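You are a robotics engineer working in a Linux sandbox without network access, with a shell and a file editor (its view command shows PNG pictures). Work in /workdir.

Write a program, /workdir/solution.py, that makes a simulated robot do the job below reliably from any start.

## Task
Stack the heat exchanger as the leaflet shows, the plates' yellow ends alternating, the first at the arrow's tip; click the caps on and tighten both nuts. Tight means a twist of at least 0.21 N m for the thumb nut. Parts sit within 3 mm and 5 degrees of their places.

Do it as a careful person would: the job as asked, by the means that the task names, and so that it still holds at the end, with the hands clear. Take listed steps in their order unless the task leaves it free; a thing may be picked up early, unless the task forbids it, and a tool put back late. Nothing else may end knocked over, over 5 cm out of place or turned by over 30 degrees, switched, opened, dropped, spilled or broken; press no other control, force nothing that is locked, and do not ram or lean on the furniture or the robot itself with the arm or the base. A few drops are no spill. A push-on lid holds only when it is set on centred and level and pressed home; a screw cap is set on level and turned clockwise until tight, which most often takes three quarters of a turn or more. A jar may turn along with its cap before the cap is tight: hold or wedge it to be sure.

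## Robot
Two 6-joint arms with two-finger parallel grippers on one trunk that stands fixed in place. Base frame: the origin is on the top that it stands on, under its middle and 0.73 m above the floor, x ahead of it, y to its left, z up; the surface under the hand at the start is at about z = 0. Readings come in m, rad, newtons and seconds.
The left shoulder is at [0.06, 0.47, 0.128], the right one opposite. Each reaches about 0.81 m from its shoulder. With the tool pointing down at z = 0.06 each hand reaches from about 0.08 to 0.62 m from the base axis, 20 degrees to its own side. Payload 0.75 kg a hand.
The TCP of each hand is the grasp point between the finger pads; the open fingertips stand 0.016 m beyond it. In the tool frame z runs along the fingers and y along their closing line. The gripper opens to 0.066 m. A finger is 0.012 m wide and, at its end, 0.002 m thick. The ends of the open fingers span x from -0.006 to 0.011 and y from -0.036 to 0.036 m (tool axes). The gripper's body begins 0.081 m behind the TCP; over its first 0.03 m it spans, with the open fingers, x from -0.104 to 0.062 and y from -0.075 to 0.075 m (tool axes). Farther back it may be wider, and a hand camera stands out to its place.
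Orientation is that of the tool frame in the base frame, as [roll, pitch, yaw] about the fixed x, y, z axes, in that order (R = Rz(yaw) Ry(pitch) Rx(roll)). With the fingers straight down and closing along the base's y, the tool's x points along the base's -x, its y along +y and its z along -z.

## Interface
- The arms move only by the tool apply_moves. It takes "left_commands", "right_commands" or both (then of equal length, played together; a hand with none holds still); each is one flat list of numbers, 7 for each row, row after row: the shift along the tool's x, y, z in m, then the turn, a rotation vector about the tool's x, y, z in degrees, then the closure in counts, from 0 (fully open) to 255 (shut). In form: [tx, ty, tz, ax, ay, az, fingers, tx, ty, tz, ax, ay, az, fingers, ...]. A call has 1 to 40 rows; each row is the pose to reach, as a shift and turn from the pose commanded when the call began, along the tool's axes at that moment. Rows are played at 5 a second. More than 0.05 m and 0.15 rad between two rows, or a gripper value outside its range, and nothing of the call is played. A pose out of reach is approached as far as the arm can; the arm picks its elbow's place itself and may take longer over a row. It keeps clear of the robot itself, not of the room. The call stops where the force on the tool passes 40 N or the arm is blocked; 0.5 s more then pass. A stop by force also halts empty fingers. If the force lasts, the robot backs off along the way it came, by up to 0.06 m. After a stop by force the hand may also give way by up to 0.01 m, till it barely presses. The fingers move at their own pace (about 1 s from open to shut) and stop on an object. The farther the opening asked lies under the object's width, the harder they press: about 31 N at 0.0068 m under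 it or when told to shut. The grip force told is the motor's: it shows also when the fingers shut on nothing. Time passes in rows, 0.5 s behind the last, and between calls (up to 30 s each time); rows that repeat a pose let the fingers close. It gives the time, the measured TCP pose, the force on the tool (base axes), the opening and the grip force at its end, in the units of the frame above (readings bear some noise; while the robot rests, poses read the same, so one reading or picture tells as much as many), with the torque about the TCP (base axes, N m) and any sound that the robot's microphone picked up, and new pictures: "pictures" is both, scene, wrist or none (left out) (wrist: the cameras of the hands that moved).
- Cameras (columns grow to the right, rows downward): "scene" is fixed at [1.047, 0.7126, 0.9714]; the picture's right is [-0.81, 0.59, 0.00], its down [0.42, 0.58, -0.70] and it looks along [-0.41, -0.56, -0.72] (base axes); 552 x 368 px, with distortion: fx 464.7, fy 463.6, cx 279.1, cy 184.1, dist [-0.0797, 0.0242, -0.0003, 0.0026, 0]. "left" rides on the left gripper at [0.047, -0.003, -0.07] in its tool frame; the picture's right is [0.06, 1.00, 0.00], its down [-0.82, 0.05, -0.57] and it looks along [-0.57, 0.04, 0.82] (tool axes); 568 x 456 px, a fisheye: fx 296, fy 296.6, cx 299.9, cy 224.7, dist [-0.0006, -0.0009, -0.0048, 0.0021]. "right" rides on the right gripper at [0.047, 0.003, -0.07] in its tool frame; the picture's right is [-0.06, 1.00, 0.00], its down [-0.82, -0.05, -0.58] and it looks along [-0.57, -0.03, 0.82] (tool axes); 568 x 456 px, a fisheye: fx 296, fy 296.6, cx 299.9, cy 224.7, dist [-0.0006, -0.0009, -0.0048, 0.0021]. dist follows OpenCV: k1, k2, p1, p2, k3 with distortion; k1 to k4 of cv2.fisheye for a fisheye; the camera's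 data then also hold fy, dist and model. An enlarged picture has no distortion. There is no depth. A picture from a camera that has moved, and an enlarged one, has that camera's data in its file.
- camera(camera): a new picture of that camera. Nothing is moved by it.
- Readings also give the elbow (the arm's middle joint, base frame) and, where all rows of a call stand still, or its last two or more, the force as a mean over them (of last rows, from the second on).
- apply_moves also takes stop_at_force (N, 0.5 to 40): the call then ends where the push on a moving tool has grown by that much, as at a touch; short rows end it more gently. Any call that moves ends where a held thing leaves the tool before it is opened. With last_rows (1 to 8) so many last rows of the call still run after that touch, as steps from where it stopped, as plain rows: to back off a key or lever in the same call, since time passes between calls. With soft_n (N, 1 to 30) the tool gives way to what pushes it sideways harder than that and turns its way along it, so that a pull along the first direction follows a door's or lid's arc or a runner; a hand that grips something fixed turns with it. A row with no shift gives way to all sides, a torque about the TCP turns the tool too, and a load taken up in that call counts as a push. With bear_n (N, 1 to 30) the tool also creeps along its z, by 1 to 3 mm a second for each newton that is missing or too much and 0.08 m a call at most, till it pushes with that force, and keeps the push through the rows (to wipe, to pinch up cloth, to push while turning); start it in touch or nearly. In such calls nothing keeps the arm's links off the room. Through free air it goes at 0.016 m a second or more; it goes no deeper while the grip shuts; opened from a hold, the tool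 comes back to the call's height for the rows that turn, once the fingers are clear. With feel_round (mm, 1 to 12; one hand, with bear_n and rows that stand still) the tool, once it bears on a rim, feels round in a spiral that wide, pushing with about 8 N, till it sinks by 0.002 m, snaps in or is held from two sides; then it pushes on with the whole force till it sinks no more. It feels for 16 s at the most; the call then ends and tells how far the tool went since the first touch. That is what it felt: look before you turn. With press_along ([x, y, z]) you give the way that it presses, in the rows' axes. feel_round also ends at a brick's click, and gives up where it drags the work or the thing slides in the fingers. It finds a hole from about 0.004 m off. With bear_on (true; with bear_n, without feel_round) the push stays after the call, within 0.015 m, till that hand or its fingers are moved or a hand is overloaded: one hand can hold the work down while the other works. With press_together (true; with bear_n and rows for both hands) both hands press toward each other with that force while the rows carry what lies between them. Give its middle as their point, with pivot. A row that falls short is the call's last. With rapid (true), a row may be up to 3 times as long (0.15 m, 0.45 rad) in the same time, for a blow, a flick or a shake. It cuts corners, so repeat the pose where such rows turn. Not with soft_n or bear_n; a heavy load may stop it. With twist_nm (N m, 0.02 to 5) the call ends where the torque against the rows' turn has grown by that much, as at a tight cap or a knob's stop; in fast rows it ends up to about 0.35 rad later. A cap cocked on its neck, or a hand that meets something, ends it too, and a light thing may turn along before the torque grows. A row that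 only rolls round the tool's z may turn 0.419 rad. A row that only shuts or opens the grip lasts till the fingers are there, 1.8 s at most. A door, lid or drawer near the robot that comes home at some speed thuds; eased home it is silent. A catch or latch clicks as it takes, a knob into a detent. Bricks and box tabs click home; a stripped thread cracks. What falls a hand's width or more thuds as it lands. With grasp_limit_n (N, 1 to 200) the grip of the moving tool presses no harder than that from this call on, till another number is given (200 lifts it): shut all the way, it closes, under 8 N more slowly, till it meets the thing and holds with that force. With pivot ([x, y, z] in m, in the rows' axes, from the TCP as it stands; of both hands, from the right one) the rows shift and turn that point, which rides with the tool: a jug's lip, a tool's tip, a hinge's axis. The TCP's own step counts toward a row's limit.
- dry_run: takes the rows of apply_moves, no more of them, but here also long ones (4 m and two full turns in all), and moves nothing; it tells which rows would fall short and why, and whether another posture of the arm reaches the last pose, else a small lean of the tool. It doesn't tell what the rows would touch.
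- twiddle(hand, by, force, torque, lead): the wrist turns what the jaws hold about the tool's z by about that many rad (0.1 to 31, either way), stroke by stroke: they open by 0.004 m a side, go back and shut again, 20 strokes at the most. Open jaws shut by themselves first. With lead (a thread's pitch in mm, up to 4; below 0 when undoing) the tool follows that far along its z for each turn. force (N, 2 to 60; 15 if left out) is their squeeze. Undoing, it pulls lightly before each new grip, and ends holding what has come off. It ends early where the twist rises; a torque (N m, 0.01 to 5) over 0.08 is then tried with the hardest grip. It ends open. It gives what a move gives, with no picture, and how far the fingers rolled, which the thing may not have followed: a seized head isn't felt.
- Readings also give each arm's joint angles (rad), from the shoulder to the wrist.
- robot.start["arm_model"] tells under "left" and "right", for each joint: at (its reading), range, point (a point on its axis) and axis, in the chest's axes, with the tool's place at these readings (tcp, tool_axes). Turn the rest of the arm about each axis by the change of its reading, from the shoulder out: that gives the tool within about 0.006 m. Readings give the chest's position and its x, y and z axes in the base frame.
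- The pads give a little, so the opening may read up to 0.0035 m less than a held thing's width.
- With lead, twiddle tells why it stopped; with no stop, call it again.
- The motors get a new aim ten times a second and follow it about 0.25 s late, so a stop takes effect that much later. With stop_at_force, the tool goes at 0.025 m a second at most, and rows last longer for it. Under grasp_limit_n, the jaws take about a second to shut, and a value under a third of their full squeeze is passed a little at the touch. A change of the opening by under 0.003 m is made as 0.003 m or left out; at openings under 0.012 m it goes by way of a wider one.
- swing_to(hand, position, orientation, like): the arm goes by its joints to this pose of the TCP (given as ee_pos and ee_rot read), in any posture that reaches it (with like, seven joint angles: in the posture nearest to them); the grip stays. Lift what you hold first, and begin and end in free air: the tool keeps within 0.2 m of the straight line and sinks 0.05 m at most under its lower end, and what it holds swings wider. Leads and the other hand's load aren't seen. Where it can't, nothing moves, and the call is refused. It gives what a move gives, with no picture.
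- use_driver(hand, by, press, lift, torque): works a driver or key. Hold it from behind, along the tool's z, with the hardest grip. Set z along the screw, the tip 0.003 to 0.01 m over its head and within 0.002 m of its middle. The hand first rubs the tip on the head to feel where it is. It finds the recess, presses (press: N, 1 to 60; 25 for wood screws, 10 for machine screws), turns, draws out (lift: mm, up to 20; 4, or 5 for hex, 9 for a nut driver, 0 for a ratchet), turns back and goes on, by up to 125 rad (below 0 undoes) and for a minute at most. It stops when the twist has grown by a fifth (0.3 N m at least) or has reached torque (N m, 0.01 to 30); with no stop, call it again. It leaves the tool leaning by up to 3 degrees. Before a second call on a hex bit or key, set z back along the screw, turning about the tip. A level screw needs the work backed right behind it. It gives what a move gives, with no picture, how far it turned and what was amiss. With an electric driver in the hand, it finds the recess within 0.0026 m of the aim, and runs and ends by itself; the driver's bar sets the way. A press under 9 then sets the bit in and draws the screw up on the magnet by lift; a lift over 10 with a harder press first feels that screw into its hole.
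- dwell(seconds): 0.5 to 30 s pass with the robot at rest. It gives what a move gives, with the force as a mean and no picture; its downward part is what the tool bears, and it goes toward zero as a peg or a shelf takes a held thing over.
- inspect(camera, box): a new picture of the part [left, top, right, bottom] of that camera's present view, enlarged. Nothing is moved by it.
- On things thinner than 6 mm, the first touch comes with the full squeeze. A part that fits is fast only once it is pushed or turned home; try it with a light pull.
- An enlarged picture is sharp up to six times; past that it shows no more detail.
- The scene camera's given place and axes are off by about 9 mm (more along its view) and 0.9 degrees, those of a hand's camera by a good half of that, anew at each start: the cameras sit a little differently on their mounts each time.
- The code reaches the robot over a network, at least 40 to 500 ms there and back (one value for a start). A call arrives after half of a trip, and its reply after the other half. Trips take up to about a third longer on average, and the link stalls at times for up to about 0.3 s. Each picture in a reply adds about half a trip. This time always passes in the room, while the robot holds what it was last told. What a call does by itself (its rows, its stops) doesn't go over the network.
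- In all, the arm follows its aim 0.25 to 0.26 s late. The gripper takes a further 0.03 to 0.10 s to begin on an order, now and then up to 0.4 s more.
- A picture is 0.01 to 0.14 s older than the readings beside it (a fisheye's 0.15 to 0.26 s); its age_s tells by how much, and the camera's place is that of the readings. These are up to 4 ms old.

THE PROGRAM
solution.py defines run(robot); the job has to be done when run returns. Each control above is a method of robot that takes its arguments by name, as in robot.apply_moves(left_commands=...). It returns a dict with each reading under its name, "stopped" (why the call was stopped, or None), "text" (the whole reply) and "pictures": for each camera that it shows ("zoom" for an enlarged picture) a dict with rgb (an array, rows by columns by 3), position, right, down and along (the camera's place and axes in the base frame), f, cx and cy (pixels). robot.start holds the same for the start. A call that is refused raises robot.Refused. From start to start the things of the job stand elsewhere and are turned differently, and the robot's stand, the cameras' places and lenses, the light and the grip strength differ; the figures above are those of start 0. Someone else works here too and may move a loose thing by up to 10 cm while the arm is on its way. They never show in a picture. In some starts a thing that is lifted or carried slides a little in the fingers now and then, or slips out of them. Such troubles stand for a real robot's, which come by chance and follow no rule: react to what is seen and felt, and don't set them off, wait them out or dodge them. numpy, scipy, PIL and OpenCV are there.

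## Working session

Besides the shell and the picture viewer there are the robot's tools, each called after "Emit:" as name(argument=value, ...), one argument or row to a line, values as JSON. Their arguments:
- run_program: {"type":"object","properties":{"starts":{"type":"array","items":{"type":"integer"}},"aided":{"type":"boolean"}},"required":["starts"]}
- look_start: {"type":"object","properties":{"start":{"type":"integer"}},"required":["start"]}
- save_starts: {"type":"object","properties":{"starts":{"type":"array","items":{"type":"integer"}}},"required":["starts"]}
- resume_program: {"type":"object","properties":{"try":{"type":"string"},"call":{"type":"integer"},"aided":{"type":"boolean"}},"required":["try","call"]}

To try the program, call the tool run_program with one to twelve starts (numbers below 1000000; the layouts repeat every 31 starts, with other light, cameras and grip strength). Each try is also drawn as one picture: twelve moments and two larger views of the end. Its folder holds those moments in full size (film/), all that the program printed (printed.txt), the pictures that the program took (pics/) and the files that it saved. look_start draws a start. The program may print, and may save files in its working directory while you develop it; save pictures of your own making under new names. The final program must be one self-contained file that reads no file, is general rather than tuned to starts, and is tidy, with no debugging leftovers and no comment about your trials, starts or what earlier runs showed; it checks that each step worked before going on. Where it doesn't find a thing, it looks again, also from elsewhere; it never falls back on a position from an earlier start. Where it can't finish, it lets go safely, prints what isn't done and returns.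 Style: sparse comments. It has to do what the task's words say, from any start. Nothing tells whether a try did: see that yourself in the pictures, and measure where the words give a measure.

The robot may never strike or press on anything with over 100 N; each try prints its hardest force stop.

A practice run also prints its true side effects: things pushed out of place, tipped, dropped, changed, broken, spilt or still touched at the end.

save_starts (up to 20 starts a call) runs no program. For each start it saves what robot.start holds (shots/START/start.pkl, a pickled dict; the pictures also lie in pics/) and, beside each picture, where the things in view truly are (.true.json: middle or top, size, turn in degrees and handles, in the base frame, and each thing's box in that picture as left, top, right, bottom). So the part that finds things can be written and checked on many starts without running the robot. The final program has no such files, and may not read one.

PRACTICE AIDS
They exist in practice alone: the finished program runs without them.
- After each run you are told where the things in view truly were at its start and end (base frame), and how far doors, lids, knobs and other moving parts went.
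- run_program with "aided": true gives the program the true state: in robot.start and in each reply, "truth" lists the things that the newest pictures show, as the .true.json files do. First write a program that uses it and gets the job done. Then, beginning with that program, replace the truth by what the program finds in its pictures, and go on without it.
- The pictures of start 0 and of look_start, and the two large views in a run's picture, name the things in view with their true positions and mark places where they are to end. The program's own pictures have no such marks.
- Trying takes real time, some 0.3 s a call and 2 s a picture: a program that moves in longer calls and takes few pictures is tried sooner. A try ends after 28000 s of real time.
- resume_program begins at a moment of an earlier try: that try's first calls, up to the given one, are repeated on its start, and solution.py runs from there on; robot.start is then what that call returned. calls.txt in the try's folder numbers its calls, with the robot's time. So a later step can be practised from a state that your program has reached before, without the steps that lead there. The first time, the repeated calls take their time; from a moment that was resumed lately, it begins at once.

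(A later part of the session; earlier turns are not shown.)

```bash
cd /workdir; sed -n 1,300p src/p5_job.py
```

```text
# ---------------------------------------------------------------- the job

# Views over the left half of the work area: TCP, heading, lean and roll. The right hand mirrors them.
LOOKOUTS = (((0.42, 0.42, 0.17), 0, 15, 0), ((0.46, 0.42, 0.17), -90, 0, 0), ((0.46, 0.26, 0.17), -90, 0, 0),
            ((0.46, 0.12, 0.17), -90, -12, 0), ((0.43, 0.24, 0.16), -45, 0, 15), ((0.44, 0.28, 0.16), 0, 25, 0),
            ((0.43, 0.28, 0.16), 45, 0, -15), ((0.42, 0.04, 0.16), 90, 25, 0), ((0.52, 0.20, 0.16), 90, 30, 0),
            ((0.46, 0.30, 0.16), 150, -10, 0), ((0.45, 0.33, 0.16), 90, 10, 0))
PARKING = (0.38, 0.42, 0.2)
LOOSE_KINDS = (PLATE, COVER, CAP, SLEEVE, NUT)
LOOK_HEIGHT = 45 * MM
HOVER = 7 * MM
TRIES = 5

STACK_HEIGHT = PLATES * PLATE.height + COVER.height
NUT_LOOSE = ROD_HEIGHT + 5 * MM  # a nut's top over the base where its thread begins to bite
NUT_TIGHT = STACK_HEIGHT + SLEEVE.height + NUT.height
THREAD_PITCH = 1.25 * MM
STROKE, LONG_STEP, SHORT_STEP = 4.8, 1.6, 0.14
NUT_GAP = 50 * MM
TIGHT_TWIST = 0.21 + 0.06  # as the wrist reads it, with its own friction

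# The leaflet's order: each part and its seat in the base's frame.
SEATS = ([(PLATE, level((0, 0, (layer + 1) * PLATE.height), layer * np.pi)) for layer in range(PLATES)]
         + [(COVER, shift(z=STACK_HEIGHT))]
         + [(CAP, level(port + (STACK_HEIGHT + CAP.height) * Z)) for port in PORTS]
         + [(SLEEVE, level(hole + (STACK_HEIGHT + SLEEVE.height) * Z)) for hole in HOLES]
         + [(NUT, level(hole + NUT_LOOSE * Z)) for hole in HOLES])


class Part:
    def __init__(self, kind, pose, seen=1, grip=None):
        self.kind, self.pose, self.seen, self.grip = kind, pose, seen, grip
        self.fast = False  # clicked on or screwed tight

    @property
    def cloud(self):
        return carry(self.pose, self.kind.cloud)


class Grip:
    """A way to carry a part from source to seat; hold is the tool's pose in the part's frame."""

    def __init__(self, cost, arm, part, hold, source, seat):
        self.cost, self.arm, self.part, self.hold, self.source, self.seat = cost, arm, part, hold, source, seat


def hold(depth, lean, offset):
    """The tool in a part's frame, with the fingertips' lowest corner at that depth."""
    tips = hand_pose((0, 0, TIP_HALF * np.sin(abs(lean)) - depth), 0)
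    return tips @ shift(x=-offset) @ turn(1, lean) @ shift(-TIP_X, 0, -TIP_Z)


def bite(held):
    """How far the fingertips reach under a held part's top."""
    return -carry(inverse(held), FINGERTIPS * (1, 0, 1))[:, 2].min()


def grasps(arm, kind):
    return abs(arm.gap - kind.width + 1.5 * MM) < 3.5 * MM


def close_to(a, b, distance, angle):
    step = difference(a, b)
    return np.linalg.norm(step[:3]) < distance and np.linalg.norm(step[3:]) < angle


class Job:
    def __init__(self, robot):
        self.robot = robot
        self.arms = [Arm(robot, "left"), Arm(robot, "right")]
        self.arm = self.arms[0]  # the one whose turn it is
        self.mat = 0.01
        self.base, self.surveyed = None, False
        self.loose, self.fitted = [], []
        self.grip = None  # of the part that was taken and isn't fitted yet
        self.held = None  # its pose in the tool's frame, while it is in the fingers

    # ---- knowing the table

    def seat(self, ahead=0):
        return self.base.pose @ SEATS[len(self.fitted) + ahead][1]

    def needed(self, kind):
        return sum(other is kind for other, _ in SEATS[len(self.fitted):])

    def supply(self, kind):
        """The loose parts of a kind; where too many were seen, the surest."""
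        return sorted((part for part in self.loose if part.kind is kind), key=lambda part: -part.seen)[:self.needed(kind)]

    def missing(self):
        return [kind for kind in LOOSE_KINDS if len(self.supply(kind)) < self.needed(kind)]

    def obstacles(self, without=None):
        clouds = [part.cloud for part in self.loose + self.fitted if part is not without]
        if self.base:
            x, y, _ = self.base.pose[:3, 3]
            leaflet = [(x - 0.13 - z / 2, y + side, z) for z in np.arange(0, 0.28, 0.02) for side in np.arange(-0.26, 0.2, 0.02)]
            clouds += [self.base.cloud, leaflet]
        return np.vstack(clouds or [[(0, 0, 0)]])

    def park(self, arm):
        goal = hand_pose(np.multiply(PARKING, (1, arm.sign, 1)), 0)
        if np.linalg.norm(arm.tool[:3, 3] - goal[:3, 3]) > 0.06:
            arm.travel(goal, self.obstacles(), margin=30 * MM)

    def take_turn(self, arm):
        """Gets the other arm out of the way."""
        self.park(self.arms[self.arms.index(arm) - 1])
        self.arm = arm

    def tour(self, arm):
        self.take_turn(arm)
        arm.set_gap(OPEN_GAP)
        for position, heading, lean, roll in LOOKOUTS:
            goal = hand_pose(np.multiply(position, (1, arm.sign, 1)), arm.sign * heading * DEG, lean * DEG, arm.sign * roll * DEG)
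            arm.travel(arm.within_reach(goal), self.obstacles())
            yield arm.look()

    def survey(self):
        """Calibrates the arms and finds the base and the parts."""
        for arm in self.arms:
            arm.regain_command()
        pictures = [picture for arm in self.arms for picture in self.tour(arm)]
        views = [(picture, kind, inverse(picture.pose) @ sighting.pose) for picture in pictures
                 for kind in (BASE, PLATE, COVER) for sighting in picture.detect(kind, self.mat)]
        self.mat = calibrate(self.arms, views)
        for picture in pictures:
            picture.tool = picture.arm.true_tool(picture.angles)
            picture.pose = picture.tool @ picture.arm.mount()
        bases = [picture.pose @ local for picture, kind, local in views if kind is BASE]
        if len(bases) < 2:
            raise Trouble("the base wasn't found")
        self.base = Part(BASE, consensus(bases))
        self.base.pose[2, 3] = self.mat + BASE.rest
        self.take_stock(pictures)
        for arm in self.arms[::-1]:
            self.overlook(arm)
            spread = np.r_[3 * MM, 3 * MM, 0.7 * MM, 0.15 * DEG, 0.15 * DEG, 0.3 * DEG]
            sighting = arm.look().fit(base_outline, self.base.pose, spread, 2.5 * MM)
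            print(f"   base {np.round(difference(self.base.pose, sighting.pose) * 1e3, 1)} s{sighting.score:.2f} v{sighting.share:.2f}")  # DBG
            if sighting.score < BASE.least_score:
                raise Trouble("the base isn't where it was surveyed")
            arm.aim_off = sighting.pose @ inverse(self.base.pose)
        self.surveyed = True

    def overlook(self, arm):
        """Brings the camera over the base, leaning toward the hand's own side."""
        self.take_turn(arm)
        x, y, z = self.base.pose[:3, 3]
        goal = hand_pose((x, y + arm.sign * 10 * MM, z + ROD_HEIGHT + 22 * MM + TIP_Z), arm.sign * 90 * DEG, 24 * DEG)
        arm.travel(arm.within_reach(goal), self.obstacles(), margin=10 * MM)

    def take_stock(self, pictures):
        self.loose = []
        for kind in LOOSE_KINDS:
            poses = [sighting.pose for picture in pictures for sighting in self.loose_in(picture, kind)]
            for group in groups(poses, 10 * MM):
                print(f"   stock {kind.name} {show(consensus([poses[i] for i in group]))} x{len(group)}")  # DBG2
                if len(self.supply(kind)) < self.needed(kind):
                    self.loose.append(Part(kind, consensus([poses[i] for i in group]), len(group)))
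            print(f"   stock {kind.name} {[len(group) for group in groups(poses, 10 * MM)]}")  # DBG

    def loose_in(self, picture, kind):
        return [sighting for sighting in picture.detect(kind, self.mat)
                if BASE.solid.distance(carry(inverse(self.base.pose), sighting.pose[:3, 3]) * (1, 1, 0) - 5 * MM * Z) > 0
                and -3 * MM < sighting.pose[2, 3] - self.mat - kind.height < 25 * MM]

    def refresh(self, picture, target=None):
        """Brings the list of loose parts up to date with a picture."""
        for part in list(self.loose):
            if part is target or picture.shows(part.cloud).mean() > 0.7 and apart(part.pose, picture.pose) < 0.17:
                sighting = picture.locate(part.kind, part.pose)
                if sighting:
                    print(f"   refresh {part.kind.name} {show(part.pose)} -> {show(sighting.pose)} s{sighting.score:.2f} v{sighting.share:.2f}")  # DBG2
                    part.pose, part.seen = sighting.pose, part.seen + 1
                elif part is target:
                    self.loose.remove(part)
        for kind in LOOSE_KINDS:
            for sighting in self.loose_in(picture, kind) if self.needed(kind) else []:
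                if all(apart(sighting.pose, part.pose) > 0.7 * kind.width for part in self.loose if part.kind is kind):
                    print(f"   new {kind.name} {show(sighting.pose)} s{sighting.score:.2f}")  # DBG
                    self.loose.append(Part(kind, sighting.pose))

    def search(self):
        """Looks round until every part is accounted for."""
        for arm in sorted(self.arms, key=lambda arm: arm is not self.arm):
            for picture in self.tour(arm):
                self.refresh(picture)
                if not self.missing():
                    return
        raise Trouble(f"a {self.missing()[0].name} can't be found")

    def close_look(self, kind, pose):
        """A picture of a part, enlarged if it is small, that allows for the rods and what is fitted."""
        arm = self.arm
        picture = arm.look(pose[:3, 3] - kind.height / 3 * Z, 28 * MM) if kind.round else arm.look()
        picture.screens = [(rod, arm.aim_off @ self.base.pose) for rod in RODS if kind.round]
        picture.screens += [(part.kind.solid, arm.aim_off @ part.pose) for part in self.fitted
                            if part.kind.round and apart(part.pose, pose) > 10 * MM]
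        return picture

    def sits(self, kind, seat):
        """The part's pose if the hand's camera shows it lying in its seat, else None."""
        seat = self.arm.aim_off @ seat
        sighting = self.close_look(kind, seat).locate(kind, seat)
        print(f"   placed {sighting and np.round(difference(seat, sighting.pose) * 1e3, 1)} {sighting and round(sighting.score, 2)}")  # DBG
        return sighting.pose if sighting and close_to(seat, sighting.pose, 3.5 * MM, 3 * DEG) else None

    # ---- planning

    def strain(self, arm, tool, lift, gap, obstacles):
        """How awkward it is to come down to the pose from that high; infinite if it can't be done."""
        if not (arm.reaches(tool, FAR_REACH) and arm.reaches(raised(tool, lift), FAR_REACH)):
            return np.inf
        room = hand_clearance(tool, gap, obstacles)
        if room < 1 * MM:
            return np.inf
        stretch = max(arm.stretch(tool), arm.stretch(raised(tool, lift)))
        return max(stretch - 0.58, 0) / MM + 3 * max(7 - room / MM, 0) + 2 * abs(arm.solve(tool)[5]) ** 2

    def touching(self, kind, seat):
        """The part's pose where it meets the tips of the posts that it goes on."""
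        return raised(seat, NOZZLE_HEIGHT if kind is CAP else self.base.pose[2, 3] + ROD_HEIGHT + kind.height - seat[2, 3])

    def grips(self, parts, seat):
        """The best grip for each part that can be brought down on the seat."""
        kind, best = parts[0].kind, {}
        spins = [turn(2, angle * DEG) for angle in range(0, 360, 15 if kind.round else 180)]
        offsets = [0] if kind.round else [0, 10 * MM, 20 * MM]
        around = {part: self.obstacles(without=part) for part in parts}
        release = raised(seat, max(kind.depth - kind.height, 0) + 1.5 * MM)
        lift = self.touching(kind, seat)[2, 3] + HOVER + 3 * MM * kind.round - release[2, 3]
        for arm, lean, offset in itertools.product(self.arms, np.arange(0, 44, 4) * DEG, offsets):
            tool = hold(kind.depth, lean, offset)
            placing = np.array([self.strain(arm, release @ spin @ tool, lift, kind.width + 4 * MM, around[parts[0]]) for spin in spins])
            if np.isinf(placing).all():
                continue
            for part in parts:
                tool = hold(min(kind.depth, part.pose[2, 3] - self.mat - 0.5 * MM), lean, offset)
                picking = np.array([self.strain(arm, part.pose @ spin @ tool, 25 * MM, kind.width + 10 * MM, around[part])
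                                    for spin in spins])
                i, j = (np.argmin(picking + placing),) * 2 if kind is PLATE else (picking.argmin(), placing.argmin())
                cost = picking[i] + placing[j] + 0.7 * lean / DEG + 0.6 * abs(offset) / MM
                if cost < (best[part].cost if part in best else np.inf):
                    best[part] = (Grip(cost, arm, part, spins[i] @ tool, part.pose, seat) if kind is PLATE else
                                  Grip(cost, arm, part, tool, part.pose @ spins[i], seat @ spins[j]))
        return best

    def choose(self, kind):
        """The grip for the next seat that leaves the easiest work for the later ones."""
        parts = self.supply(kind)
        options = [self.grips(parts, self.seat(ahead)) for ahead in range(len(parts))]
        costs = [[option[part].cost * (1 - 0.01 * ahead) if part in option else 1e3 * (1 + (ahead == 0)) for part in parts]
                 for ahead, option in enumerate(options)]
        grip = options[0].get(parts[linear_sum_assignment(costs)[1][0]])
        if not grip:
            raise Trouble(f"no {kind.name} can be brought to its seat")
        return grip

    # ---- handling

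    def pick(self, grip):
        """Takes the part and lifts it a little."""
        arm, part, kind = grip.arm, grip.part, grip.part.kind
        print(f"{kind.name} {len(self.fitted)}: {arm.side} cost {grip.cost:.0f} {show(grip.source)} lean {180 - tilt_of(grip.hold) / DEG:.0f} t={arm.reply['time_s']}")  # DBG
        self.take_turn(arm)
        arm.set_gap(min(kind.width + 12 * MM, OPEN_GAP))
        part.pose = grip.source
        arm.travel(arm.within_reach(raised(part.pose @ grip.hold, LOOK_HEIGHT)), self.obstacles())
        self.refresh(arm.look(), part)
        if part not in self.loose or not close_to(part.pose, grip.source, 8 * MM, 10 * DEG):
            raise Trouble(f"the {kind.name} is no longer where it was")
        arm.move(raised(part.pose @ grip.hold, kind.depth + 4 * MM))
        sighting = self.close_look(kind, part.pose).locate(kind, part.pose)
        if not sighting or not close_to(sighting.pose, part.pose, 4 * MM, 5 * DEG):
            self.loose.remove(part)
            raise Trouble(f"the {kind.name} is no longer where it was")
        print(f"   before grip {show(part.pose)} -> {show(sighting.pose)} s{sighting.score:.2f} v{sighting.share:.2f}")  # DBG
        grip.source = part.pose = sighting.pose
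        goal = part.pose @ grip.hold
        arm.move(goal, speed=0.04)
        arm.settle(goal, 1.2 * MM, rise=1.2 * MM)
        held = inverse(arm.tool) @ part.pose
        arm.set_gap(0)
        print(f"   gripped gap {arm.gap * 1e3:.1f} force {arm.force} off {np.round(difference(goal, arm.tool) * 1e3, 1)}")  # DBG
        if not grasps(arm, kind):
            raise Trouble(f"the fingers missed the {kind.name}")
        held[1, 3] = 0
        self.grip, self.held = grip, held
        self.loose.remove(part)
        arm.move(raised(goal, 15 * MM), speed=0.05)

    def check_hand(self):
        """Sees how the part lies in the fingers."""
        arm, kind = self.arm, self.grip.part.kind
        if not grasps(arm, kind):
            raise Trouble(f"the {kind.name} has slipped out")
        picture = self.close_look(kind, arm.tool @ self.held)
        pitch = 0.4 * DEG if kind.round else 8 * DEG
```

```bash
cd /workdir; sed -n 300,600p src/p5_job.py; cat dev/dbg.py dev/e18.py dev/e17.py dev/build.py dev/load.py
```

```text
        pitch = 0.4 * DEG if kind.round else 8 * DEG
        slides = [picture.tool @ self.held @ shift(z=-drop * MM) for drop in (0, 5, 10)]
        sighting = picture.best_fit(kind, slides, np.r_[6 * MM, MM, 6 * MM, 0.25 * pitch, pitch, 2 * DEG])
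        if not sighting:
            tipped = [slide @ turn(1, angle * DEG) for slide in slides for angle in (-12, 12, -24, 24)]
            sighting = picture.best_fit(kind, tipped, np.r_[6 * MM, MM, 6 * MM, 2 * DEG, 8 * DEG, 2 * DEG])
        if not sighting:
            raise Trouble(f"the {kind.name} isn't seen in the fingers")
        held = inverse(picture.tool) @ sighting.pose
        print(f"   in hand {np.round(difference(self.held, held) * 1e3, 1)} s{sighting.score:.2f} v{sighting.share:.2f} bite {bite(held) * 1e3:.1f} gap {arm.gap * 1e3:.1f} force {arm.force}")  # DBG
        self.held = held

    def bring(self, pose):
        load = carry(self.held, self.grip.part.kind.cloud)
        self.arm.travel(self.arm.within_reach(pose @ inverse(self.held)), self.obstacles(), load)

    def enter(self, seat):
        """Lowers the part until the tips of its posts are in its holes; after a miss it tries round about."""
        arm, kind = self.arm, self.grip.part.kind
        for aside in [0] + [1.2 * MM * np.exp(1j * angle * DEG) for angle in (0, 120, 240, 60, 180, 300)]:
            touching = shift(np.real(aside), np.imag(aside)) @ self.touching(kind, seat)
            above = raised(touching, HOVER)
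            self.check_hand()
            arm.move(above @ inverse(self.held))
            arm.settle(above @ inverse(self.held), 0.7 * MM, carry(self.held, kind.holes))
            print(f"   hover {np.round((carry(arm.tool @ self.held, kind.holes) - carry(touching, kind.holes)) * 1e3, 1).tolist()}")  # DBG
            arm.move(raised(touching, -8 * MM) @ inverse(self.held), speed=0.02, learn=False)
            self.check_hand()
            sunk = carry(touching, kind.holes) - carry(arm.tool @ self.held, kind.holes)
            print(f"   entered {np.round(-sunk * 1e3, 1).tolist()}")  # DBG
            if sunk[:, 2].min() > 2.5 * MM and np.abs(sunk[:, :2]).max() < 3 * MM:
                return
            arm.move(raised(arm.tool, HOVER + 12 * MM))
        raise Trouble(f"the {kind.name} doesn't go on")

    def lower(self, seat):
        """Slides the part down its posts as far as the fingers can go."""
        arm, kind = self.arm, self.grip.part.kind
        for attempt in range(8):
            height = (arm.tool @ self.held)[2, 3] - seat[2, 3]
            lowest = max(bite(self.held) - kind.height, 0) + 1.5 * MM
            if height < lowest + (3 + attempt) * MM:
                return
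            arm.move(raised(seat, max(lowest, height - 40 * MM)) @ inverse(self.held), speed=0.04, learn=False)
            self.check_hand()
        raise Trouble(f"the {kind.name} sticks on its way down")

    def let_go(self, kind):
        self.arm.set_gap(min(kind.width + 8 * MM, OPEN_GAP) if kind.round else OPEN_GAP)
        self.held = None
        self.arm.move(raised(self.arm.tool, 35 * MM))

    def cap_seat(self, seat):
        """The held cap's seat, corrected for the cover's play on the rods."""
        cover = self.fitted[PLATES].pose
        picture = self.close_look(COVER, cover)
        picture.screens.append((CAP.solid, picture.tool @ self.held))
        spread = np.r_[MM, MM, 0.7 * MM, 0.15 * DEG, 0.15 * DEG, 0.5 * DEG]
        sighting = picture.fit(cover_outline, self.arm.aim_off @ cover, spread, 2.5 * MM)
        print(f"   cover {np.round(difference(self.arm.aim_off @ cover, sighting.pose) * 1e3, 1)} s{sighting.score:.2f} v{sighting.share:.2f}")  # DBG
        return (sighting.pose @ inverse(cover) if sighting.score > 0.5 else self.arm.aim_off) @ seat

    def fit_next(self):
        """Fetches the next part and puts it in its seat."""
        kind = SEATS[len(self.fitted)][0]
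        if not self.supply(kind):
            self.search()
        grip = self.choose(kind)
        self.pick(grip)
        self.arm.snapped = False
        seat = self.arm.aim_off @ grip.seat
        self.bring(raised(self.touching(kind, seat), HOVER + 6 * MM))
        if kind is CAP:
            seat = self.cap_seat(grip.seat)
        self.enter(seat)
        if kind not in (CAP, NUT):
            self.lower(seat)
        self.let_go(kind)
        if self.sits(kind, grip.seat) is None:
            raise Trouble(f"the {kind.name} isn't in its seat")
        self.fitted.append(Part(kind, self.seat(), grip=grip))
        self.grip = None

    def click(self, cap):
        """Pushes a cap home with the tips of the shut fingers."""
        arm, grip = cap.grip.arm, cap.grip
        corners = carry(grip.hold, FINGERTIPS * (1, 0, 1))
        push = shift(*-corners[corners[:, 2] < corners[:, 2].min() + 0.1 * MM].mean(0)) @ grip.hold
        above = raised(arm.aim_off @ grip.seat @ push, 20 * MM)
        self.take_turn(arm)
        arm.set_gap(CAP.width + 8 * MM)
        if not close_to(arm.tool, above, 20 * MM, 5 * DEG):
            arm.travel(arm.within_reach(above), self.obstacles())
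        pose = self.sits(CAP, grip.seat)
        if pose is None:
            self.grip = self.fitted.pop().grip
            raise Trouble("the cap has left its nozzle")
        goal = pose @ push
        arm.set_gap(0)
        arm.move(raised(goal, 4 * MM), speed=0.04)
        arm.settle(raised(goal, 4 * MM), MM)
        arm.move(goal, speed=0.02, learn=False)
        for force in range(4, 60, 4):
            if arm.snapped or arm.force[2] > 34:
                break
            arm.press(goal, force)
            print(f"   press {force} {arm.force} {np.round((arm.tool[:3, 3] - goal[:3, 3]) * 1e3, 1)}")  # DBG
        arm.relax()
        arm.move(raised(arm.tool, 30 * MM))
        if not arm.snapped:
            raise Trouble("the cap doesn't click")
        cap.fast = True

    # ---- the nuts

    def nut_hold(self, arm, pose, lift=0.0):
        """The hand round a nut, turned back for a stroke. It leans only where the arm would be at full stretch."""
        place = shift(*pose[:2, 3], (arm.aim_off @ self.base.pose)[2, 3] + NUT_TIGHT + lift)
        upright = hold(12 * MM, 0, -TIP_X)
        axis = np.cross(arm.wrist(place @ upright), Z)
        lean = max(arm.stretch(place @ upright) + 3 * MM - EASY_REACH, 0) / HAND_LENGTH
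        goal = place @ nudge(np.r_[0, 0, 0, lean * axis / np.linalg.norm(axis)]) @ upright
        return goal @ turn(2, -STROKE / 2 - arm.angles_for(goal)[5])

    def find_nut(self, nut):
        """The nut's pose on its rod, and how high it stands over the sleeve."""
        loose, travel = self.arm.aim_off @ nut.pose, NUT_LOOSE - NUT_TIGHT
        picture = self.close_look(NUT, loose)
        picture.screens = []
        starts = [raised(loose, -share * travel) for share in (0, 1, 0.5)]
        sighting = picture.best_fit(NUT, starts, np.r_[4 * MM, 4 * MM, 6 * MM, np.full(3, DEG)])
        print(f"   nut {sighting and show(sighting.pose)} {sighting and round(sighting.score, 2)} play {sighting and round((sighting.pose[2, 3] - loose[2, 3] + travel) * 1e3, 1)} stretch {self.arm.stretch(self.arm.tool):.4f} {debug_nut(picture, loose)}")  # DBG
        if not sighting:
            raise Trouble("the nut isn't seen on its rod")
        return sighting.pose, sighting.pose[2, 3] - loose[2, 3] + travel

    def tighten(self, nut):
        """Screws a nut down stroke by stroke, until it stands against a full twist."""
        arm = min(self.arms, key=lambda arm: np.linalg.norm(nut.pose[:3, 3] - arm.shoulder))
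        self.take_turn(arm)
        arm.set_gap(NUT_GAP)
        arm.travel(self.nut_hold(arm, arm.aim_off @ nut.pose, 28 * MM), self.obstacles(), margin=8 * MM)
        pose, play = self.find_nut(nut)
        arm.move(self.nut_hold(arm, pose), speed=0.03)
        twists = []
        for count in range(20):
            arm.settle(self.nut_hold(arm, pose), 0.8 * MM, rise=1.5 * MM)
            arm.set_gap(0)
            arm.relax()
            stalled, pose[:2, 3] = self.stroke(twists, 2 * np.pi * (play - MM) / THREAD_PITCH - count * STROKE)
            arm.relax()
            arm.set_gap(NUT_GAP)
            arm.roll(-STROKE / 2 - arm.solve(arm.command)[5], 0.41)
            if stalled:
                break
        arm.move(self.nut_hold(arm, pose, 28 * MM), speed=0.05)
        if self.find_nut(nut)[1] > 3.5 * MM or not stalled or max(twists[-5:]) < TIGHT_TWIST:
            raise Trouble("the nut isn't tight")
        nut.fast = True

    def stroke(self, twists, free):
        """Turns the gripped nut: in long steps for the angle that it is sure to run free, then in short ones.

        Tells whether the nut stalled, and the middle that the hand went round.
        """
        arm, turned, track, walks = self.arm, 0, [self.arm.tool], []
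        while turned < STROKE - 0.05:
            if not grasps(arm, NUT):
                raise Trouble("the nut isn't between the fingers")
            easy = turned + LONG_STEP < free and max(twists[-2:], default=0) < 0.4 * TIGHT_TWIST
            step = min(STROKE - turned, LONG_STEP if easy else SHORT_STEP)
            arm.roll(step, 0.3)
            turned += step
            twists.append(arm.twist)
            walks.append(max(apart(track[-1], arm.tool) - 2.5 * MM * step, 0))  # the pads roll aside on a nut that stands
            print(f"   turn {step:.2f} twist {arm.twist:.2f} walk {apart(track[-1], arm.tool) * 1e3:.1f} gap {arm.gap * 1e3:.1f} z {(arm.tool[2, 3] - self.base.pose[2, 3]) * 1e3:.1f} force {np.round(arm.force)}")  # DBG
            track.append(arm.tool)
            tight = np.array(twists) > TIGHT_TWIST
            if arm.twist > 1.4 * TIGHT_TWIST or tight.sum() > 25 or sum(walks[-3:]) > (1.2 if tight[-5:].any() else 3) * MM:
                return True, track[0][:2, 3]
        return False, (np.max(track, axis=0) + np.min(track, axis=0))[:2, 3] / 2

    # ---- after trouble

    def put_back(self):
        """Returns the part in the hand to where it was taken."""
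        arm, grip, kind = self.arm, self.grip, self.grip.part.kind
        pose = arm.tool @ self.held
        if apart(pose, self.base.pose) < 0.1:
            arm.move(raised(arm.tool, max(self.base.pose[2, 3] + ROD_HEIGHT + kind.height + 12 * MM - pose[2, 3], 0)), speed=0.03)
        arm.regain_command()
        self.bring(raised(grip.source, 15 * MM))
        with contextlib.suppress(Trouble):
            self.check_hand()
        arm.move(grip.source @ inverse(self.held), speed=0.02, learn=False)
        self.loose.append(Part(kind, grip.source, grip.part.seen))
        self.grip = None
        self.let_go(kind)

    def clear_hands(self):
        arm = self.arm
        if self.held is not None and arm.gap > 3 * MM:
            self.put_back()
        if arm.closure == 255 and arm.gap > 3 * MM:
            arm.set_gap(arm.gap + 10 * MM)
        self.held = None
        arm.move(arm.within_reach(raised(arm.tool, np.clip(0.18 - arm.tool[2, 3], 0, 50 * MM))))
        for arm in self.arms:
            if not arm.in_step:
                arm.regain_command()

    def recover(self):
        """Empties the hands and finds out how things lie now."""
        self.clear_hands()
        if not self.surveyed or len(self.fitted) == len(SEATS):
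            return
        self.arm.set_gap(OPEN_GAP)
        self.refresh(self.arm.look())
        debug_state(self, "cleared")  # DBG
        if self.grip:
            kind = self.grip.part.kind
            if self.missing():
                self.overlook(self.arm)
                if self.sits(kind, self.seat()) is not None:
                    self.fitted.append(Part(kind, self.seat(), grip=self.grip))
            self.grip = None
        if self.missing():
            self.search()

    # ---- the whole

    def next_step(self):
        """What is to be done next, and a way to do it."""
        if not self.surveyed:
            return "finding the parts", self.survey
        for cap in self.fitted:
            if cap.kind is CAP and not cap.fast:
                return "clicking a cap on", lambda: self.click(cap)
        if len(self.fitted) < len(SEATS):
            return f"fitting part {len(self.fitted) + 1} of {len(SEATS)}, a {SEATS[len(self.fitted)][0].name}", self.fit_next
        for nut in self.fitted[-2:]:
            if not nut.fast:
                return "tightening the nuts", lambda: self.tighten(nut)
        return None, None

    def work(self):
        failures = 0
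        while self.next_step()[0]:
            try:
                if failures:
                    self.recover()
                self.next_step()[1]()
                failures = 0
                debug_state(self, "done")  # DBG
            except Trouble as trouble:
                failures += 1
                debug_trouble(self, trouble)  # DBG
                if failures > TRIES:
                    print(f"Not done: {self.next_step()[0]}, and all after it, as {trouble}.")
                    return

    def withdraw(self):
        for _ in range(3):
            with contextlib.suppress(Trouble):
                self.clear_hands()
                for arm in self.arms:
                    self.park(arm)
                return


def run(robot):
    job = Job(robot)
    try:
        job.work()
    finally:
        job.withdraw()
import pickle as _pk, os as _os, time as _time
np.set_printoptions(precision=2, suppress=True, linewidth=220)
_LOG = []
_TRUTH = []
def _things():
    if not _TRUTH: return []
    t = _TRUTH[0]
    return t if isinstance(t, list) else t.get('things', t)
def debug_nut(picture, pose):
    try:
        x = min([x for x in _things() if 'nut' in str(x.get('name', x))], key=lambda x: abs(x['centre'][1] - pose[1, 3]))
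        return 'true %s yaw %s' % (x['centre'], [v for k, v in x.items() if 'turn' in k or 'yaw' in k])
    except Exception: return ''
def debug_picture(p):
    _LOG.append(dict(data=p.data, tool=p.tool, pose=p.pose, gap=p.gap, side=p.arm.side, angles=p.angles, given=p.arm.given_mount, shoulder=p.arm.shoulder, calibration=p.arm.calibration.copy(), read=p.arm.angles.copy(), t=p.arm.reply.get('time_s')))
    p.index = len(_LOG) - 1
def debug_save():
    _pk.dump(_LOG, open('log.pkl', 'wb'))
def show(p):
    return '[%s y%.1f t%.1f]'%(' '.join('%.1f'%v for v in p[:3,3]*1e3),yaw_of(p)/DEG,tilt_of(p)/DEG)
_KINDS = {k.name: k for k in (BASE,) + LOOSE_KINDS}
class _Counter:
    def __init__(s, robot): s._r, s.n = robot, 0; s.start, s.Refused = robot.start, robot.Refused
    def __getattr__(s, name):
        f = getattr(s._r, name)
        def g(**k):
            s.n += 1
            r = f(**k)
            if r.get('truth'): _TRUTH[:] = [r['truth']]
            return r
        return g
import builtins as _b
_OUT = open('out.txt', 'w')
def print(*a, **k):
    _b.print(*a, **k, file=_OUT); _OUT.flush()
def debug_reply(arm):
    extra = [l for l in arm.reply['text'].split('\n') if l and not l.startswith(('left_', 'right_', 'time_s', 'chest', 'left joints', 'right joints'))]
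    if extra: print('   reply:', ' / '.join(extra)[:600])
def debug_state(job, tag):
    save_state(job, f'{job.robot.n}_{tag}')
def debug_trouble(job, trouble):
    line = f'TROUBLE call {job.robot.n} t={job.arm.reply["time_s"]:.0f} pic {len(_LOG)} step {len(job.fitted)} {job.arm.side} at {show(job.arm.tool)}: {str(trouble)[:110]}'
    print(line); _b.print(line[:190])
    job.robot.camera(camera='scene')
def save_state(job, tag):
    import copy, io
    class P(_pk.Pickler):
        def persistent_id(s, o):
            if o is job.robot: return ('robot',)
            if isinstance(o, Kind): return ('kind', o.name)
            if isinstance(o, type) and o.__name__ in ('Job', 'Arm', 'Part', 'Grip'): return ('class', o.__name__)
        def reducer_override(s, o):
            if type(o).__name__ in ('Job', 'Arm', 'Part', 'Grip'): return (object.__new__, (type(o),), o.__dict__)
            return NotImplemented
    with open(f'state_{tag}.pkl', 'wb') as f: P(f).dump(job)
    print(f'## state {tag} t={max(a.reply["time_s"] for a in job.arms)}')
def load_state(robot, path):
    class U(_pk.Unpickler):
        def persistent_load(s, k):
            return robot if k[0] == 'robot' else _KINDS[k[1]] if k[0] == 'kind' else globals()[k[1]]
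    return U(open(path, 'rb')).load()
def debug_run(job):
    import traceback
    t0 = _time.time()
    try:
        try: job.work()
        finally: job.withdraw()
    except Exception: print(traceback.format_exc()); _b.print(traceback.format_exc()[-400:])
    _b.print(f'fitted {len(job.fitted)} tight {[int(p.fast) for p in job.fitted[10:]]} t={job.arm.reply["time_s"]:.0f} real {_time.time() - t0:.0f} cpu {_time.process_time():.0f}')
    debug_save()
def run(robot):
    debug_run(Job(_Counter(robot)))
# practice only: lets parts fall on their way, to see how they land
import random as _random
def run(robot):
    seed=int(abs(robot.start['left_ee_pos'][0])*1e4+abs(robot.start['right_ee_pos'][1])*1e4)
    rng=_random.Random(seed); kinds=(PLATE,COVER) if seed%2 else (CAP,SLEEVE,NUT)
    job=Job(_Counter(robot)); dropped=set(); bring=job.bring
    _b.print('drops',kinds[0].name)
    def dropping(pose):
        kind,arm=job.grip.part.kind,job.arm
        if kind not in kinds or len(job.fitted) in dropped: return bring(pose)
        dropped.add(len(job.fitted)); send=arm.send
        def cut(rows):
            arm.send=send; k=rng.randrange(min(len(rows)-1,38))
            rows=[list(r) for r in rows[:k+3]]
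            for r in rows[k:]: r[6]=int(np.clip(255*(1-(kind.width+3*MM)/OPEN_GAP),0,255))
            send(rows); arm.closure=rows[-1][6]; arm.lose_command(); job.held=None
            job.robot.dwell(seconds=1.5)
            job.robot.camera(camera='scene')
            things=[x for x in _things() if kind.name in x['name'].replace('cover plate','cover')]
            here=[p.pose[:2,3] for p in job.loose+job.fitted]
            things=[x for x in things if all(np.linalg.norm(np.array(x['centre'][:2])-h)>0.015 for h in here) or x['tilt']>3]
            line=f'DROP {kind.name} {len(job.fitted)} row {k} at {show(arm.tool)}: '+'; '.join(f"{x['centre']} tilt {x['tilt']}" for x in things)
            print(line); raise Trouble('let fall')
        arm.send=cut; bring(pose)
    job.bring=dropping
    step=job.next_step
    job.next_step=lambda: (None,None) if len(job.fitted)>=(10 if PLATE in kinds else 18) else step()
    global save_state,debug_trouble
    keep=save_state
    def save(j,tag):
        d={k:j.__dict__.pop(k) for k in ('bring','next_step')}; s=[a.__dict__.pop('send',None) for a in j.arms]
        keep(j,tag); j.__dict__.update(d)
    save_state=save
    def debug_trouble(job,trouble):
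        line=f'TROUBLE call {job.robot.n} t={job.arm.reply["time_s"]:.0f} pic {len(_LOG)} step {len(job.fitted)} {job.arm.side} at {show(job.arm.tool)}: {str(trouble)[:110]}'
        print(line); save(job,f'{job.robot.n}_trouble')
    debug_run(job)
def run(robot):
    import traceback
    job=load_state(_Counter(robot),'/workdir/runs/028_start104/state_556_done.pkl');job.robot.n=620
    try:
        arm=job.arm=job.arms[0]
        for a in job.arms: a.take(robot.start)
        for p in job.fitted: p.fast=True
        arm.lose_command();arm.closure=255;arm.set_gap(50*MM);arm.move(raised(arm.tool,.03));arm.regain_command()
        for nut in (job.fitted[-1],job.fitted[-1],job.fitted[-1],job.fitted[-2],job.fitted[-2],job.fitted[-2]):
            print('== tighten');nut.pose[2,3]=job.base.pose[2,3]+NUT_LOOSE
            try: job.tighten(nut);print('ok')
            except Trouble as t: print('TROUBLE',t);job.recover()
    except Exception: print(traceback.format_exc()); _b.print(traceback.format_exc()[-200:])
    debug_save()
import sys,glob,re
mode=sys.argv[1]; extra=sys.argv[2:]
src=''.join(open(f).read() for f in sorted(glob.glob('/workdir/src/p*.py')))
lines=src.split('\n')
if mode=='final': lines=[l for l in lines if '# DBG' not in l]
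elif mode=='dbg': lines=[l for l in lines if '# DBG2' not in l]
src='\n'.join(lines).rstrip()+'\n'
if mode!='final': src+='\n'+open('/workdir/dev/dbg.py').read()
for f in extra: src+='\n'+open('/workdir/dev/'+f).read()
open('/workdir/solution.py','w').write(src)
compile(src,'solution.py','exec'); print(len(src.split('\n')),'lines')
import sys,pickle,time,glob
import numpy as np
_src=''.join(open(f).read() for f in sorted(glob.glob('/workdir/src/p*.py')))
exec('\n'.join(l for l in _src.split('\n') if '# DBG2' not in l))
np.set_printoptions(precision=2,suppress=True,linewidth=220)
def fake_arm(e):
    a=Arm.__new__(Arm);a.side=e['side'];a.sign=1 if a.side=='left' else -1;a.shoulder=e['shoulder'];a.given_mount=e['given'];a.calibration=np.zeros(len(CALIBRATION_SPREAD));return a
def load_pictures(path, calibrated=False):
    L=pickle.load(open(path,'rb'));arms={};P=[]
    for e in L:
        a=arms.setdefault(e['side'],None) or fake_arm(e);arms[e['side']]=a
        if calibrated: a.calibration=e['calibration']
        p=Picture(e['data'],a.true_tool(e['read']),a.mount(),e['gap']);p.arm,p.angles=a,e['read'];p.e=e;P.append(p)
    return arms,P
def repose(p):
    p.tool=p.arm.true_tool(p.angles);p.pose=p.tool@p.arm.mount()
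def show(p):
    return '[%s y%.1f t%.1f]'%(' '.join('%.1f'%v for v in p[:3,3]*1e3),yaw_of(p)/DEG,tilt_of(p)/DEG)
def overlay(p,items,scale=2,dots=True):
    im=cv2.resize(p.rgb,None,fx=scale,fy=scale,interpolation=cv2.INTER_CUBIC)
    for shape,pose in items:
        o=shape(carry(inverse(pose),p.pose[:3,3]),PLAIN if p.fisheye else ENLARGED);w=carry(pose,o[:,:3]);seen=p.shows(w,fingers=shape is not finger_outline)
        for q,s in zip(p.pixels(w),seen):
            if np.isfinite(q).all() and np.abs(q).max()<5000: cv2.circle(im,(int(round((q[0]+.5)*scale-.5)),int(round((q[1]+.5)*scale-.5))),1 if scale>2 else 0,(0,255,0) if s else (255,0,255),-1)
    return im
def save(im,name='/tmp/m.png'): cv2.imwrite(name,im[...,::-1])
def debug_reply(a): pass
def debug_picture(p): pass
def old_job(path):
    d=pickle.load(open(path,'rb'));job=Job.__new__(Job);job.robot=None;job.arms=[];K={k.name:k for k in (BASE,)+LOOSE_KINDS}
    for v in d['arms']:
        a=Arm.__new__(Arm);a.__dict__.update(v);job.arms.append(a)
    job.__dict__.update(d['rest']);mk=lambda t:Part(K[t[0]],t[1])
    job.base=mk(d['base']);job.loose=[mk(t) for t in d['loose']];job.fitted=[mk(t) for t in d['fitted']]
    return job

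def offline_job(path):
    K={k.name:k for k in (BASE,)+LOOSE_KINDS}
    class U(pickle.Unpickler):
        def persistent_load(s,k): return None if k[0]=='robot' else K[k[1]] if k[0]=='kind' else globals()[k[1]]
    return U(open(path,'rb')).load()
def debug_nut(a,b): return ''
```

```bash
cd /workdir; ls runs | tail -14; for s in 124 125 127 131 132 133 134; do echo "== $s"; grep -h -E "DROP|TROUBLE|Not done" runs/032_start$s/out.txt | cut -c1-210; done; cat dev/mont.py; ls runs/032_start124
```

```text
031_start122
031_start123
032_start124
032_start125
032_start126
032_start127
032_start128
032_start129
032_start130
032_start131
032_start132
032_start133
032_start134
032_start135
== 124
DROP plate 0 row 2 at [453.2 389.4 67.3 y-167.1 t172.3]: [0.416, 0.436, 0.023] tilt 0
TROUBLE call 66 t=178 pic 26 step 0 left at [453.2 389.4 67.3 y-167.1 t172.3]: let fall
DROP plate 1 row 6 at [444.3 196.9 139.4 y-150.6 t168.5]: [0.423, 0.234, 0.026] tilt 4
TROUBLE call 102 t=244 pic 36 step 1 left at [444.3 196.9 139.4 y-150.6 t168.5]: let fall
DROP plate 2 row 2 at [581.6 -111.4 68.8 y88.8 t149.2]: [0.575, -0.075, 0.023] tilt 0
TROUBLE call 161 t=356 pic 49 step 2 right at [581.6 -111.4 68.8 y88.8 t149.2]: let fall
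DROP plate 3 row 11 at [454.1 -101.3 145.9 y119.6 t160.7]: [0.438, -0.139, 0.027] tilt 0
TROUBLE call 198 t=419 pic 59 step 3 right at [454.1 -101.3 145.9 y119.6 t160.7]: let fall
TROUBLE call 251 t=574 pic 83 step 3 left at [448.2 329.5 164.7 y-90.3 t169.7]: a plate can't be found
TROUBLE call 301 t=726 pic 106 step 3 right at [448.9 -330.3 162.1 y90.1 t169.9]: a plate can't be found
TROUBLE call 351 t=873 pic 129 step 3 left at [448.9 329.6 161.6 y-89.8 t169.7]: a plate can't be found
TROUBLE call 401 t=1021 pic 152 step 3 right at [449.7 -329.4 160.5 y89.7 t169.9]: a plate can't be found
TROUBLE call 451 t=1163 pic 175 step 3 left at [449.4 329.0 161.2 y-90.0 t169.7]: a plate can't be found
Not done: fitting part 4 of 18, a plate, and all after it, as a plate can't be found.
== 125
DROP plate 0 row 24 at [418.6 38.4 134.4 y-89.5 t172.3]: [0.413, 0.035, 0.117] tilt 0
TROUBLE call 67 t=195 pic 26 step 0 left at [418.6 38.4 134.4 y-89.5 t172.3]: let fall
TROUBLE call 120 t=364 pic 50 step 0 right at [449.5 -330.1 161.6 y89.7 t169.8]: a plate can't be found
TROUBLE call 170 t=521 pic 73 step 0 left at [451.0 330.2 160.9 y-90.4 t169.9]: a plate can't be found
TROUBLE call 220 t=685 pic 96 step 0 right at [449.6 -329.4 161.8 y90.1 t169.7]: a plate can't be found
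TROUBLE call 270 t=848 pic 119 step 0 left at [450.7 331.0 161.0 y-90.4 t169.8]: a plate can't be found
TROUBLE call 320 t=1006 pic 142 step 0 right at [450.4 -329.6 161.3 y89.9 t169.8]: a plate can't be found
Not done: fitting part 1 of 18, a plate, and all after it, as a plate can't be found.
== 127
DROP plate 0 row 25 at [419.0 31.1 133.1 y-90.8 t172.6]: [0.415, 0.03, 0.028] tilt 0
TROUBLE call 66 t=181 pic 26 step 0 left at [419.0 31.1 133.1 y-90.8 t172.6]: let fall
DROP plate 1 row 20 at [420.0 32.5 132.9 y-91.2 t168.0]: [0.416, 0.04, 0.117] tilt 1
TROUBLE call 83 t=216 pic 30 step 1 left at [420.0 32.5 132.9 y-91.2 t168.0]: let fall
TROUBLE call 136 t=373 pic 54 step 1 right at [449.8 -329.6 162.5 y89.9 t169.6]: a plate can't be found
TROUBLE call 186 t=519 pic 77 step 1 left at [449.3 330.0 161.7 y-89.9 t169.7]: a plate can't be found
TROUBLE call 236 t=670 pic 100 step 1 right at [449.9 -330.2 161.2 y89.9 t169.8]: a plate can't be found
TROUBLE call 286 t=823 pic 123 step 1 left at [449.4 330.3 160.8 y-90.0 t169.9]: a plate can't be found
Not done: fitting part 2 of 18, a plate, and all after it, as a plate can't be found.
== 131
DROP plate 0 row 0 at [426.3 434.7 54.7 y-175.0 t171.9]: [0.415, -0.379, 0.023] tilt 0; [0.415, 0.439, 0.023] tilt 0
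TROUBLE call 66 t=185 pic 26 step 0 left at [426.3 434.7 54.7 y-175.0 t171.9]: let fall
DROP plate 1 row 4 at [433.5 220.1 123.3 y-154.4 t171.8]: [0.415, -0.379, 0.023] tilt 0; [0.421, 0.253, 0.025] tilt 2
TROUBLE call 106 t=259 pic 36 step 1 left at [433.5 220.1 123.3 y-154.4 t171.8]: let fall
DROP plate 2 row 0 at [580.3 -95.8 47.8 y89.9 t144.9]: [0.415, -0.379, 0.023] tilt 0; [0.573, -0.073, 0.023] tilt 0
TROUBLE call 144 t=336 pic 46 step 2 right at [580.3 -95.8 47.8 y89.9 t144.9]: let fall
DROP plate 3 row 12 at [416.6 -159.7 93.3 y-59.9 t156.6]: [0.419, -0.194, 0.026] tilt 2; [0.415, -0.379, 0.023] tilt 0
TROUBLE call 182 t=411 pic 56 step 3 right at [416.6 -159.7 93.3 y-59.9 t156.6]: let fall
TROUBLE call 201 t=447 pic 59 step 3 right at [401.7 -126.9 42.5 y-0.4 t159.0]: the fingers missed the plate
TROUBLE call 207 t=458 pic 61 step 3 right at [389.6 -126.8 59.4 y0.7 t161.8]: the plate is no longer where it was
TROUBLE call 258 t=621 pic 84 step 3 left at [449.4 330.2 162.7 y-90.1 t169.9]: a plate can't be found
TROUBLE call 308 t=781 pic 107 step 3 right at [448.7 -330.4 160.4 y90.2 t169.9]: a plate can't be found
TROUBLE call 358 t=935 pic 130 step 3 left at [448.8 329.6 161.3 y-89.8 t169.6]: a plate can't be found
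Not done: fitting part 4 of 18, a plate, and all after it, as a plate can't be found.
== 132
DROP plate 0 row 3 at [448.5 380.6 68.7 y-162.5 t171.7]: [0.424, 0.429, 0.023] tilt 0
TROUBLE call 66 t=200 pic 26 step 0 left at [448.5 380.6 68.7 y-162.5 t171.7]: let fall
TROUBLE call 89 t=253 pic 32 step 0 left at [417.7 32.9 75.6 y-89.7 t169.0]: the plate has slipped out
TROUBLE call 92 t=262 pic 32 step 0 left at [420.3 148.5 95.7 y-146.8 t165.9]: the left arm was stopped in row 16 (left hand): the arm was blocked; the commanded pose is now the measured on
TROUBLE call 103 t=291 pic 34 step 0 left at [422.4 193.4 74.8 y-179.4 t172.2]: the plate is no longer where it was
TROUBLE call 153 t=456 pic 57 step 0 right at [449.5 -329.3 161.8 y89.9 t170.0]: a plate can't be found
TROUBLE call 203 t=624 pic 80 step 0 left at [448.9 330.2 161.3 y-90.1 t170.0]: a plate can't be found
Not done: fitting part 1 of 18, a plate, and all after it, as a plate can't be found.
== 133
DROP plate 0 row 1 at [434.8 413.1 61.4 y-170.3 t172.1]: [0.415, 0.439, 0.023] tilt 0
TROUBLE call 66 t=187 pic 26 step 0 left at [434.8 413.1 61.4 y-170.3 t172.1]: let fall
DROP plate 1 row 6 at [435.8 204.1 137.7 y-149.0 t172.3]: [0.423, 0.235, 0.026] tilt 4
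TROUBLE call 102 t=258 pic 36 step 1 left at [435.8 204.1 137.7 y-149.0 t172.3]: let fall
DROP plate 2 row 11 at [440.6 -5.9 137.4 y90.3 t148.6]: [0.487, -0.007, 0.014] tilt 0
TROUBLE call 148 t=350 pic 46 step 2 right at [440.6 -5.9 137.4 y90.3 t148.6]: let fall
DROP plate 3 row 9 at [455.4 -130.5 134.9 y130.6 t156.0]: [0.433, -0.176, 0.027] tilt 0
TROUBLE call 187 t=432 pic 56 step 3 right at [455.4 -130.5 134.9 y130.6 t156.0]: let fall
TROUBLE call 233 t=538 pic 66 step 4 right at [457.7 -129.9 44.2 y-178.5 t161.8]: the fingers missed the plate
TROUBLE call 239 t=549 pic 68 step 4 right at [451.2 -125.7 69.6 y-178.2 t160.8]: the plate is no longer where it was
TROUBLE call 289 t=706 pic 91 step 4 left at [449.9 330.0 164.9 y-89.8 t169.6]: a plate can't be found
TROUBLE call 339 t=858 pic 114 step 4 right at [449.6 -329.7 161.6 y90.3 t169.8]: a plate can't be found
TROUBLE call 389 t=1010 pic 137 step 4 left at [450.0 329.5 161.7 y-90.0 t170.1]: a plate can't be found
TROUBLE call 439 t=1155 pic 160 step 4 right at [449.6 -329.5 160.7 y90.1 t169.7]: a plate can't be found
Not done: fitting part 5 of 18, a plate, and all after it, as a plate can't be found.
== 134
DROP plate 0 row 8 at [465.6 281.1 111.0 y-141.8 t171.8]: [0.451, 0.346, 0.027] tilt 0
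TROUBLE call 66 t=193 pic 26 step 0 left at [465.6 281.1 111.0 y-141.8 t171.8]: let fall
TROUBLE call 119 t=367 pic 50 step 0 right at [449.4 -329.9 162.0 y90.0 t169.9]: a plate can't be found
TROUBLE call 189 t=578 pic 79 step 1 left at [398.4 350.9 78.6 y-0.1 t167.2]: the plate is no longer where it was
TROUBLE call 240 t=749 pic 102 step 1 right at [449.2 -330.3 160.4 y89.6 t170.0]: a plate can't be found
TROUBLE call 290 t=910 pic 125 step 1 left at [449.2 329.1 161.1 y-90.0 t169.9]: a plate can't be found
TROUBLE call 340 t=1072 pic 148 step 1 right at [449.5 -330.6 160.4 y89.9 t169.7]: a plate can't be found
TROUBLE call 390 t=1227 pic 171 step 1 left at [449.3 328.9 159.8 y-90.1 t169.9]: a plate can't be found
TROUBLE call 440 t=1382 pic 194 step 1 right at [449.7 -329.4 160.2 y90.0 t169.8]: a plate can't be found
Not done: fitting part 2 of 18, a plate, and all after it, as a plate can't be found.
import sys
from PIL import Image, ImageDraw
def mont(files,out,cols=2,scale=1.0):
    ims=[Image.open(f).convert('RGB') for f in files]
    ims=[i.resize((int(i.width*scale),int(i.height*scale)),Image.LANCZOS) for i in ims]
    w=max(i.width for i in ims);h=max(i.height for i in ims)
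    rows=(len(ims)+cols-1)//cols
    W=Image.new('RGB',(w*cols,h*rows))
    d=ImageDraw.Draw(W)
    for k,i in enumerate(ims):
        W.paste(i,(w*(k%cols),h*(k//cols))); d.text((w*(k%cols)+3,h*(k//cols)+3),files[k].split('/')[-1],fill=(255,0,255))
    W.save(out)
if __name__=='__main__':
    mont(sys.argv[3:],'/tmp/m.png',int(sys.argv[1]),float(sys.argv[2]))
calls.txt
film
film.png
log.pkl
out.txt
pics
printed.txt
solution.py
state_102_trouble.pkl
state_106_cleared.pkl
state_149_done.pkl
state_161_trouble.pkl
state_165_cleared.pkl
state_185_done.pkl
state_198_trouble.pkl
state_202_cleared.pkl
state_251_trouble.pkl
state_254_cleared.pkl
state_301_trouble.pkl
state_304_cleared.pkl
state_351_trouble.pkl
state_354_cleared.pkl
state_401_trouble.pkl
state_404_cleared.pkl
state_451_trouble.pkl
state_55_done.pkl
state_66_trouble.pkl
state_70_cleared.pkl
state_91_done.pkl
```

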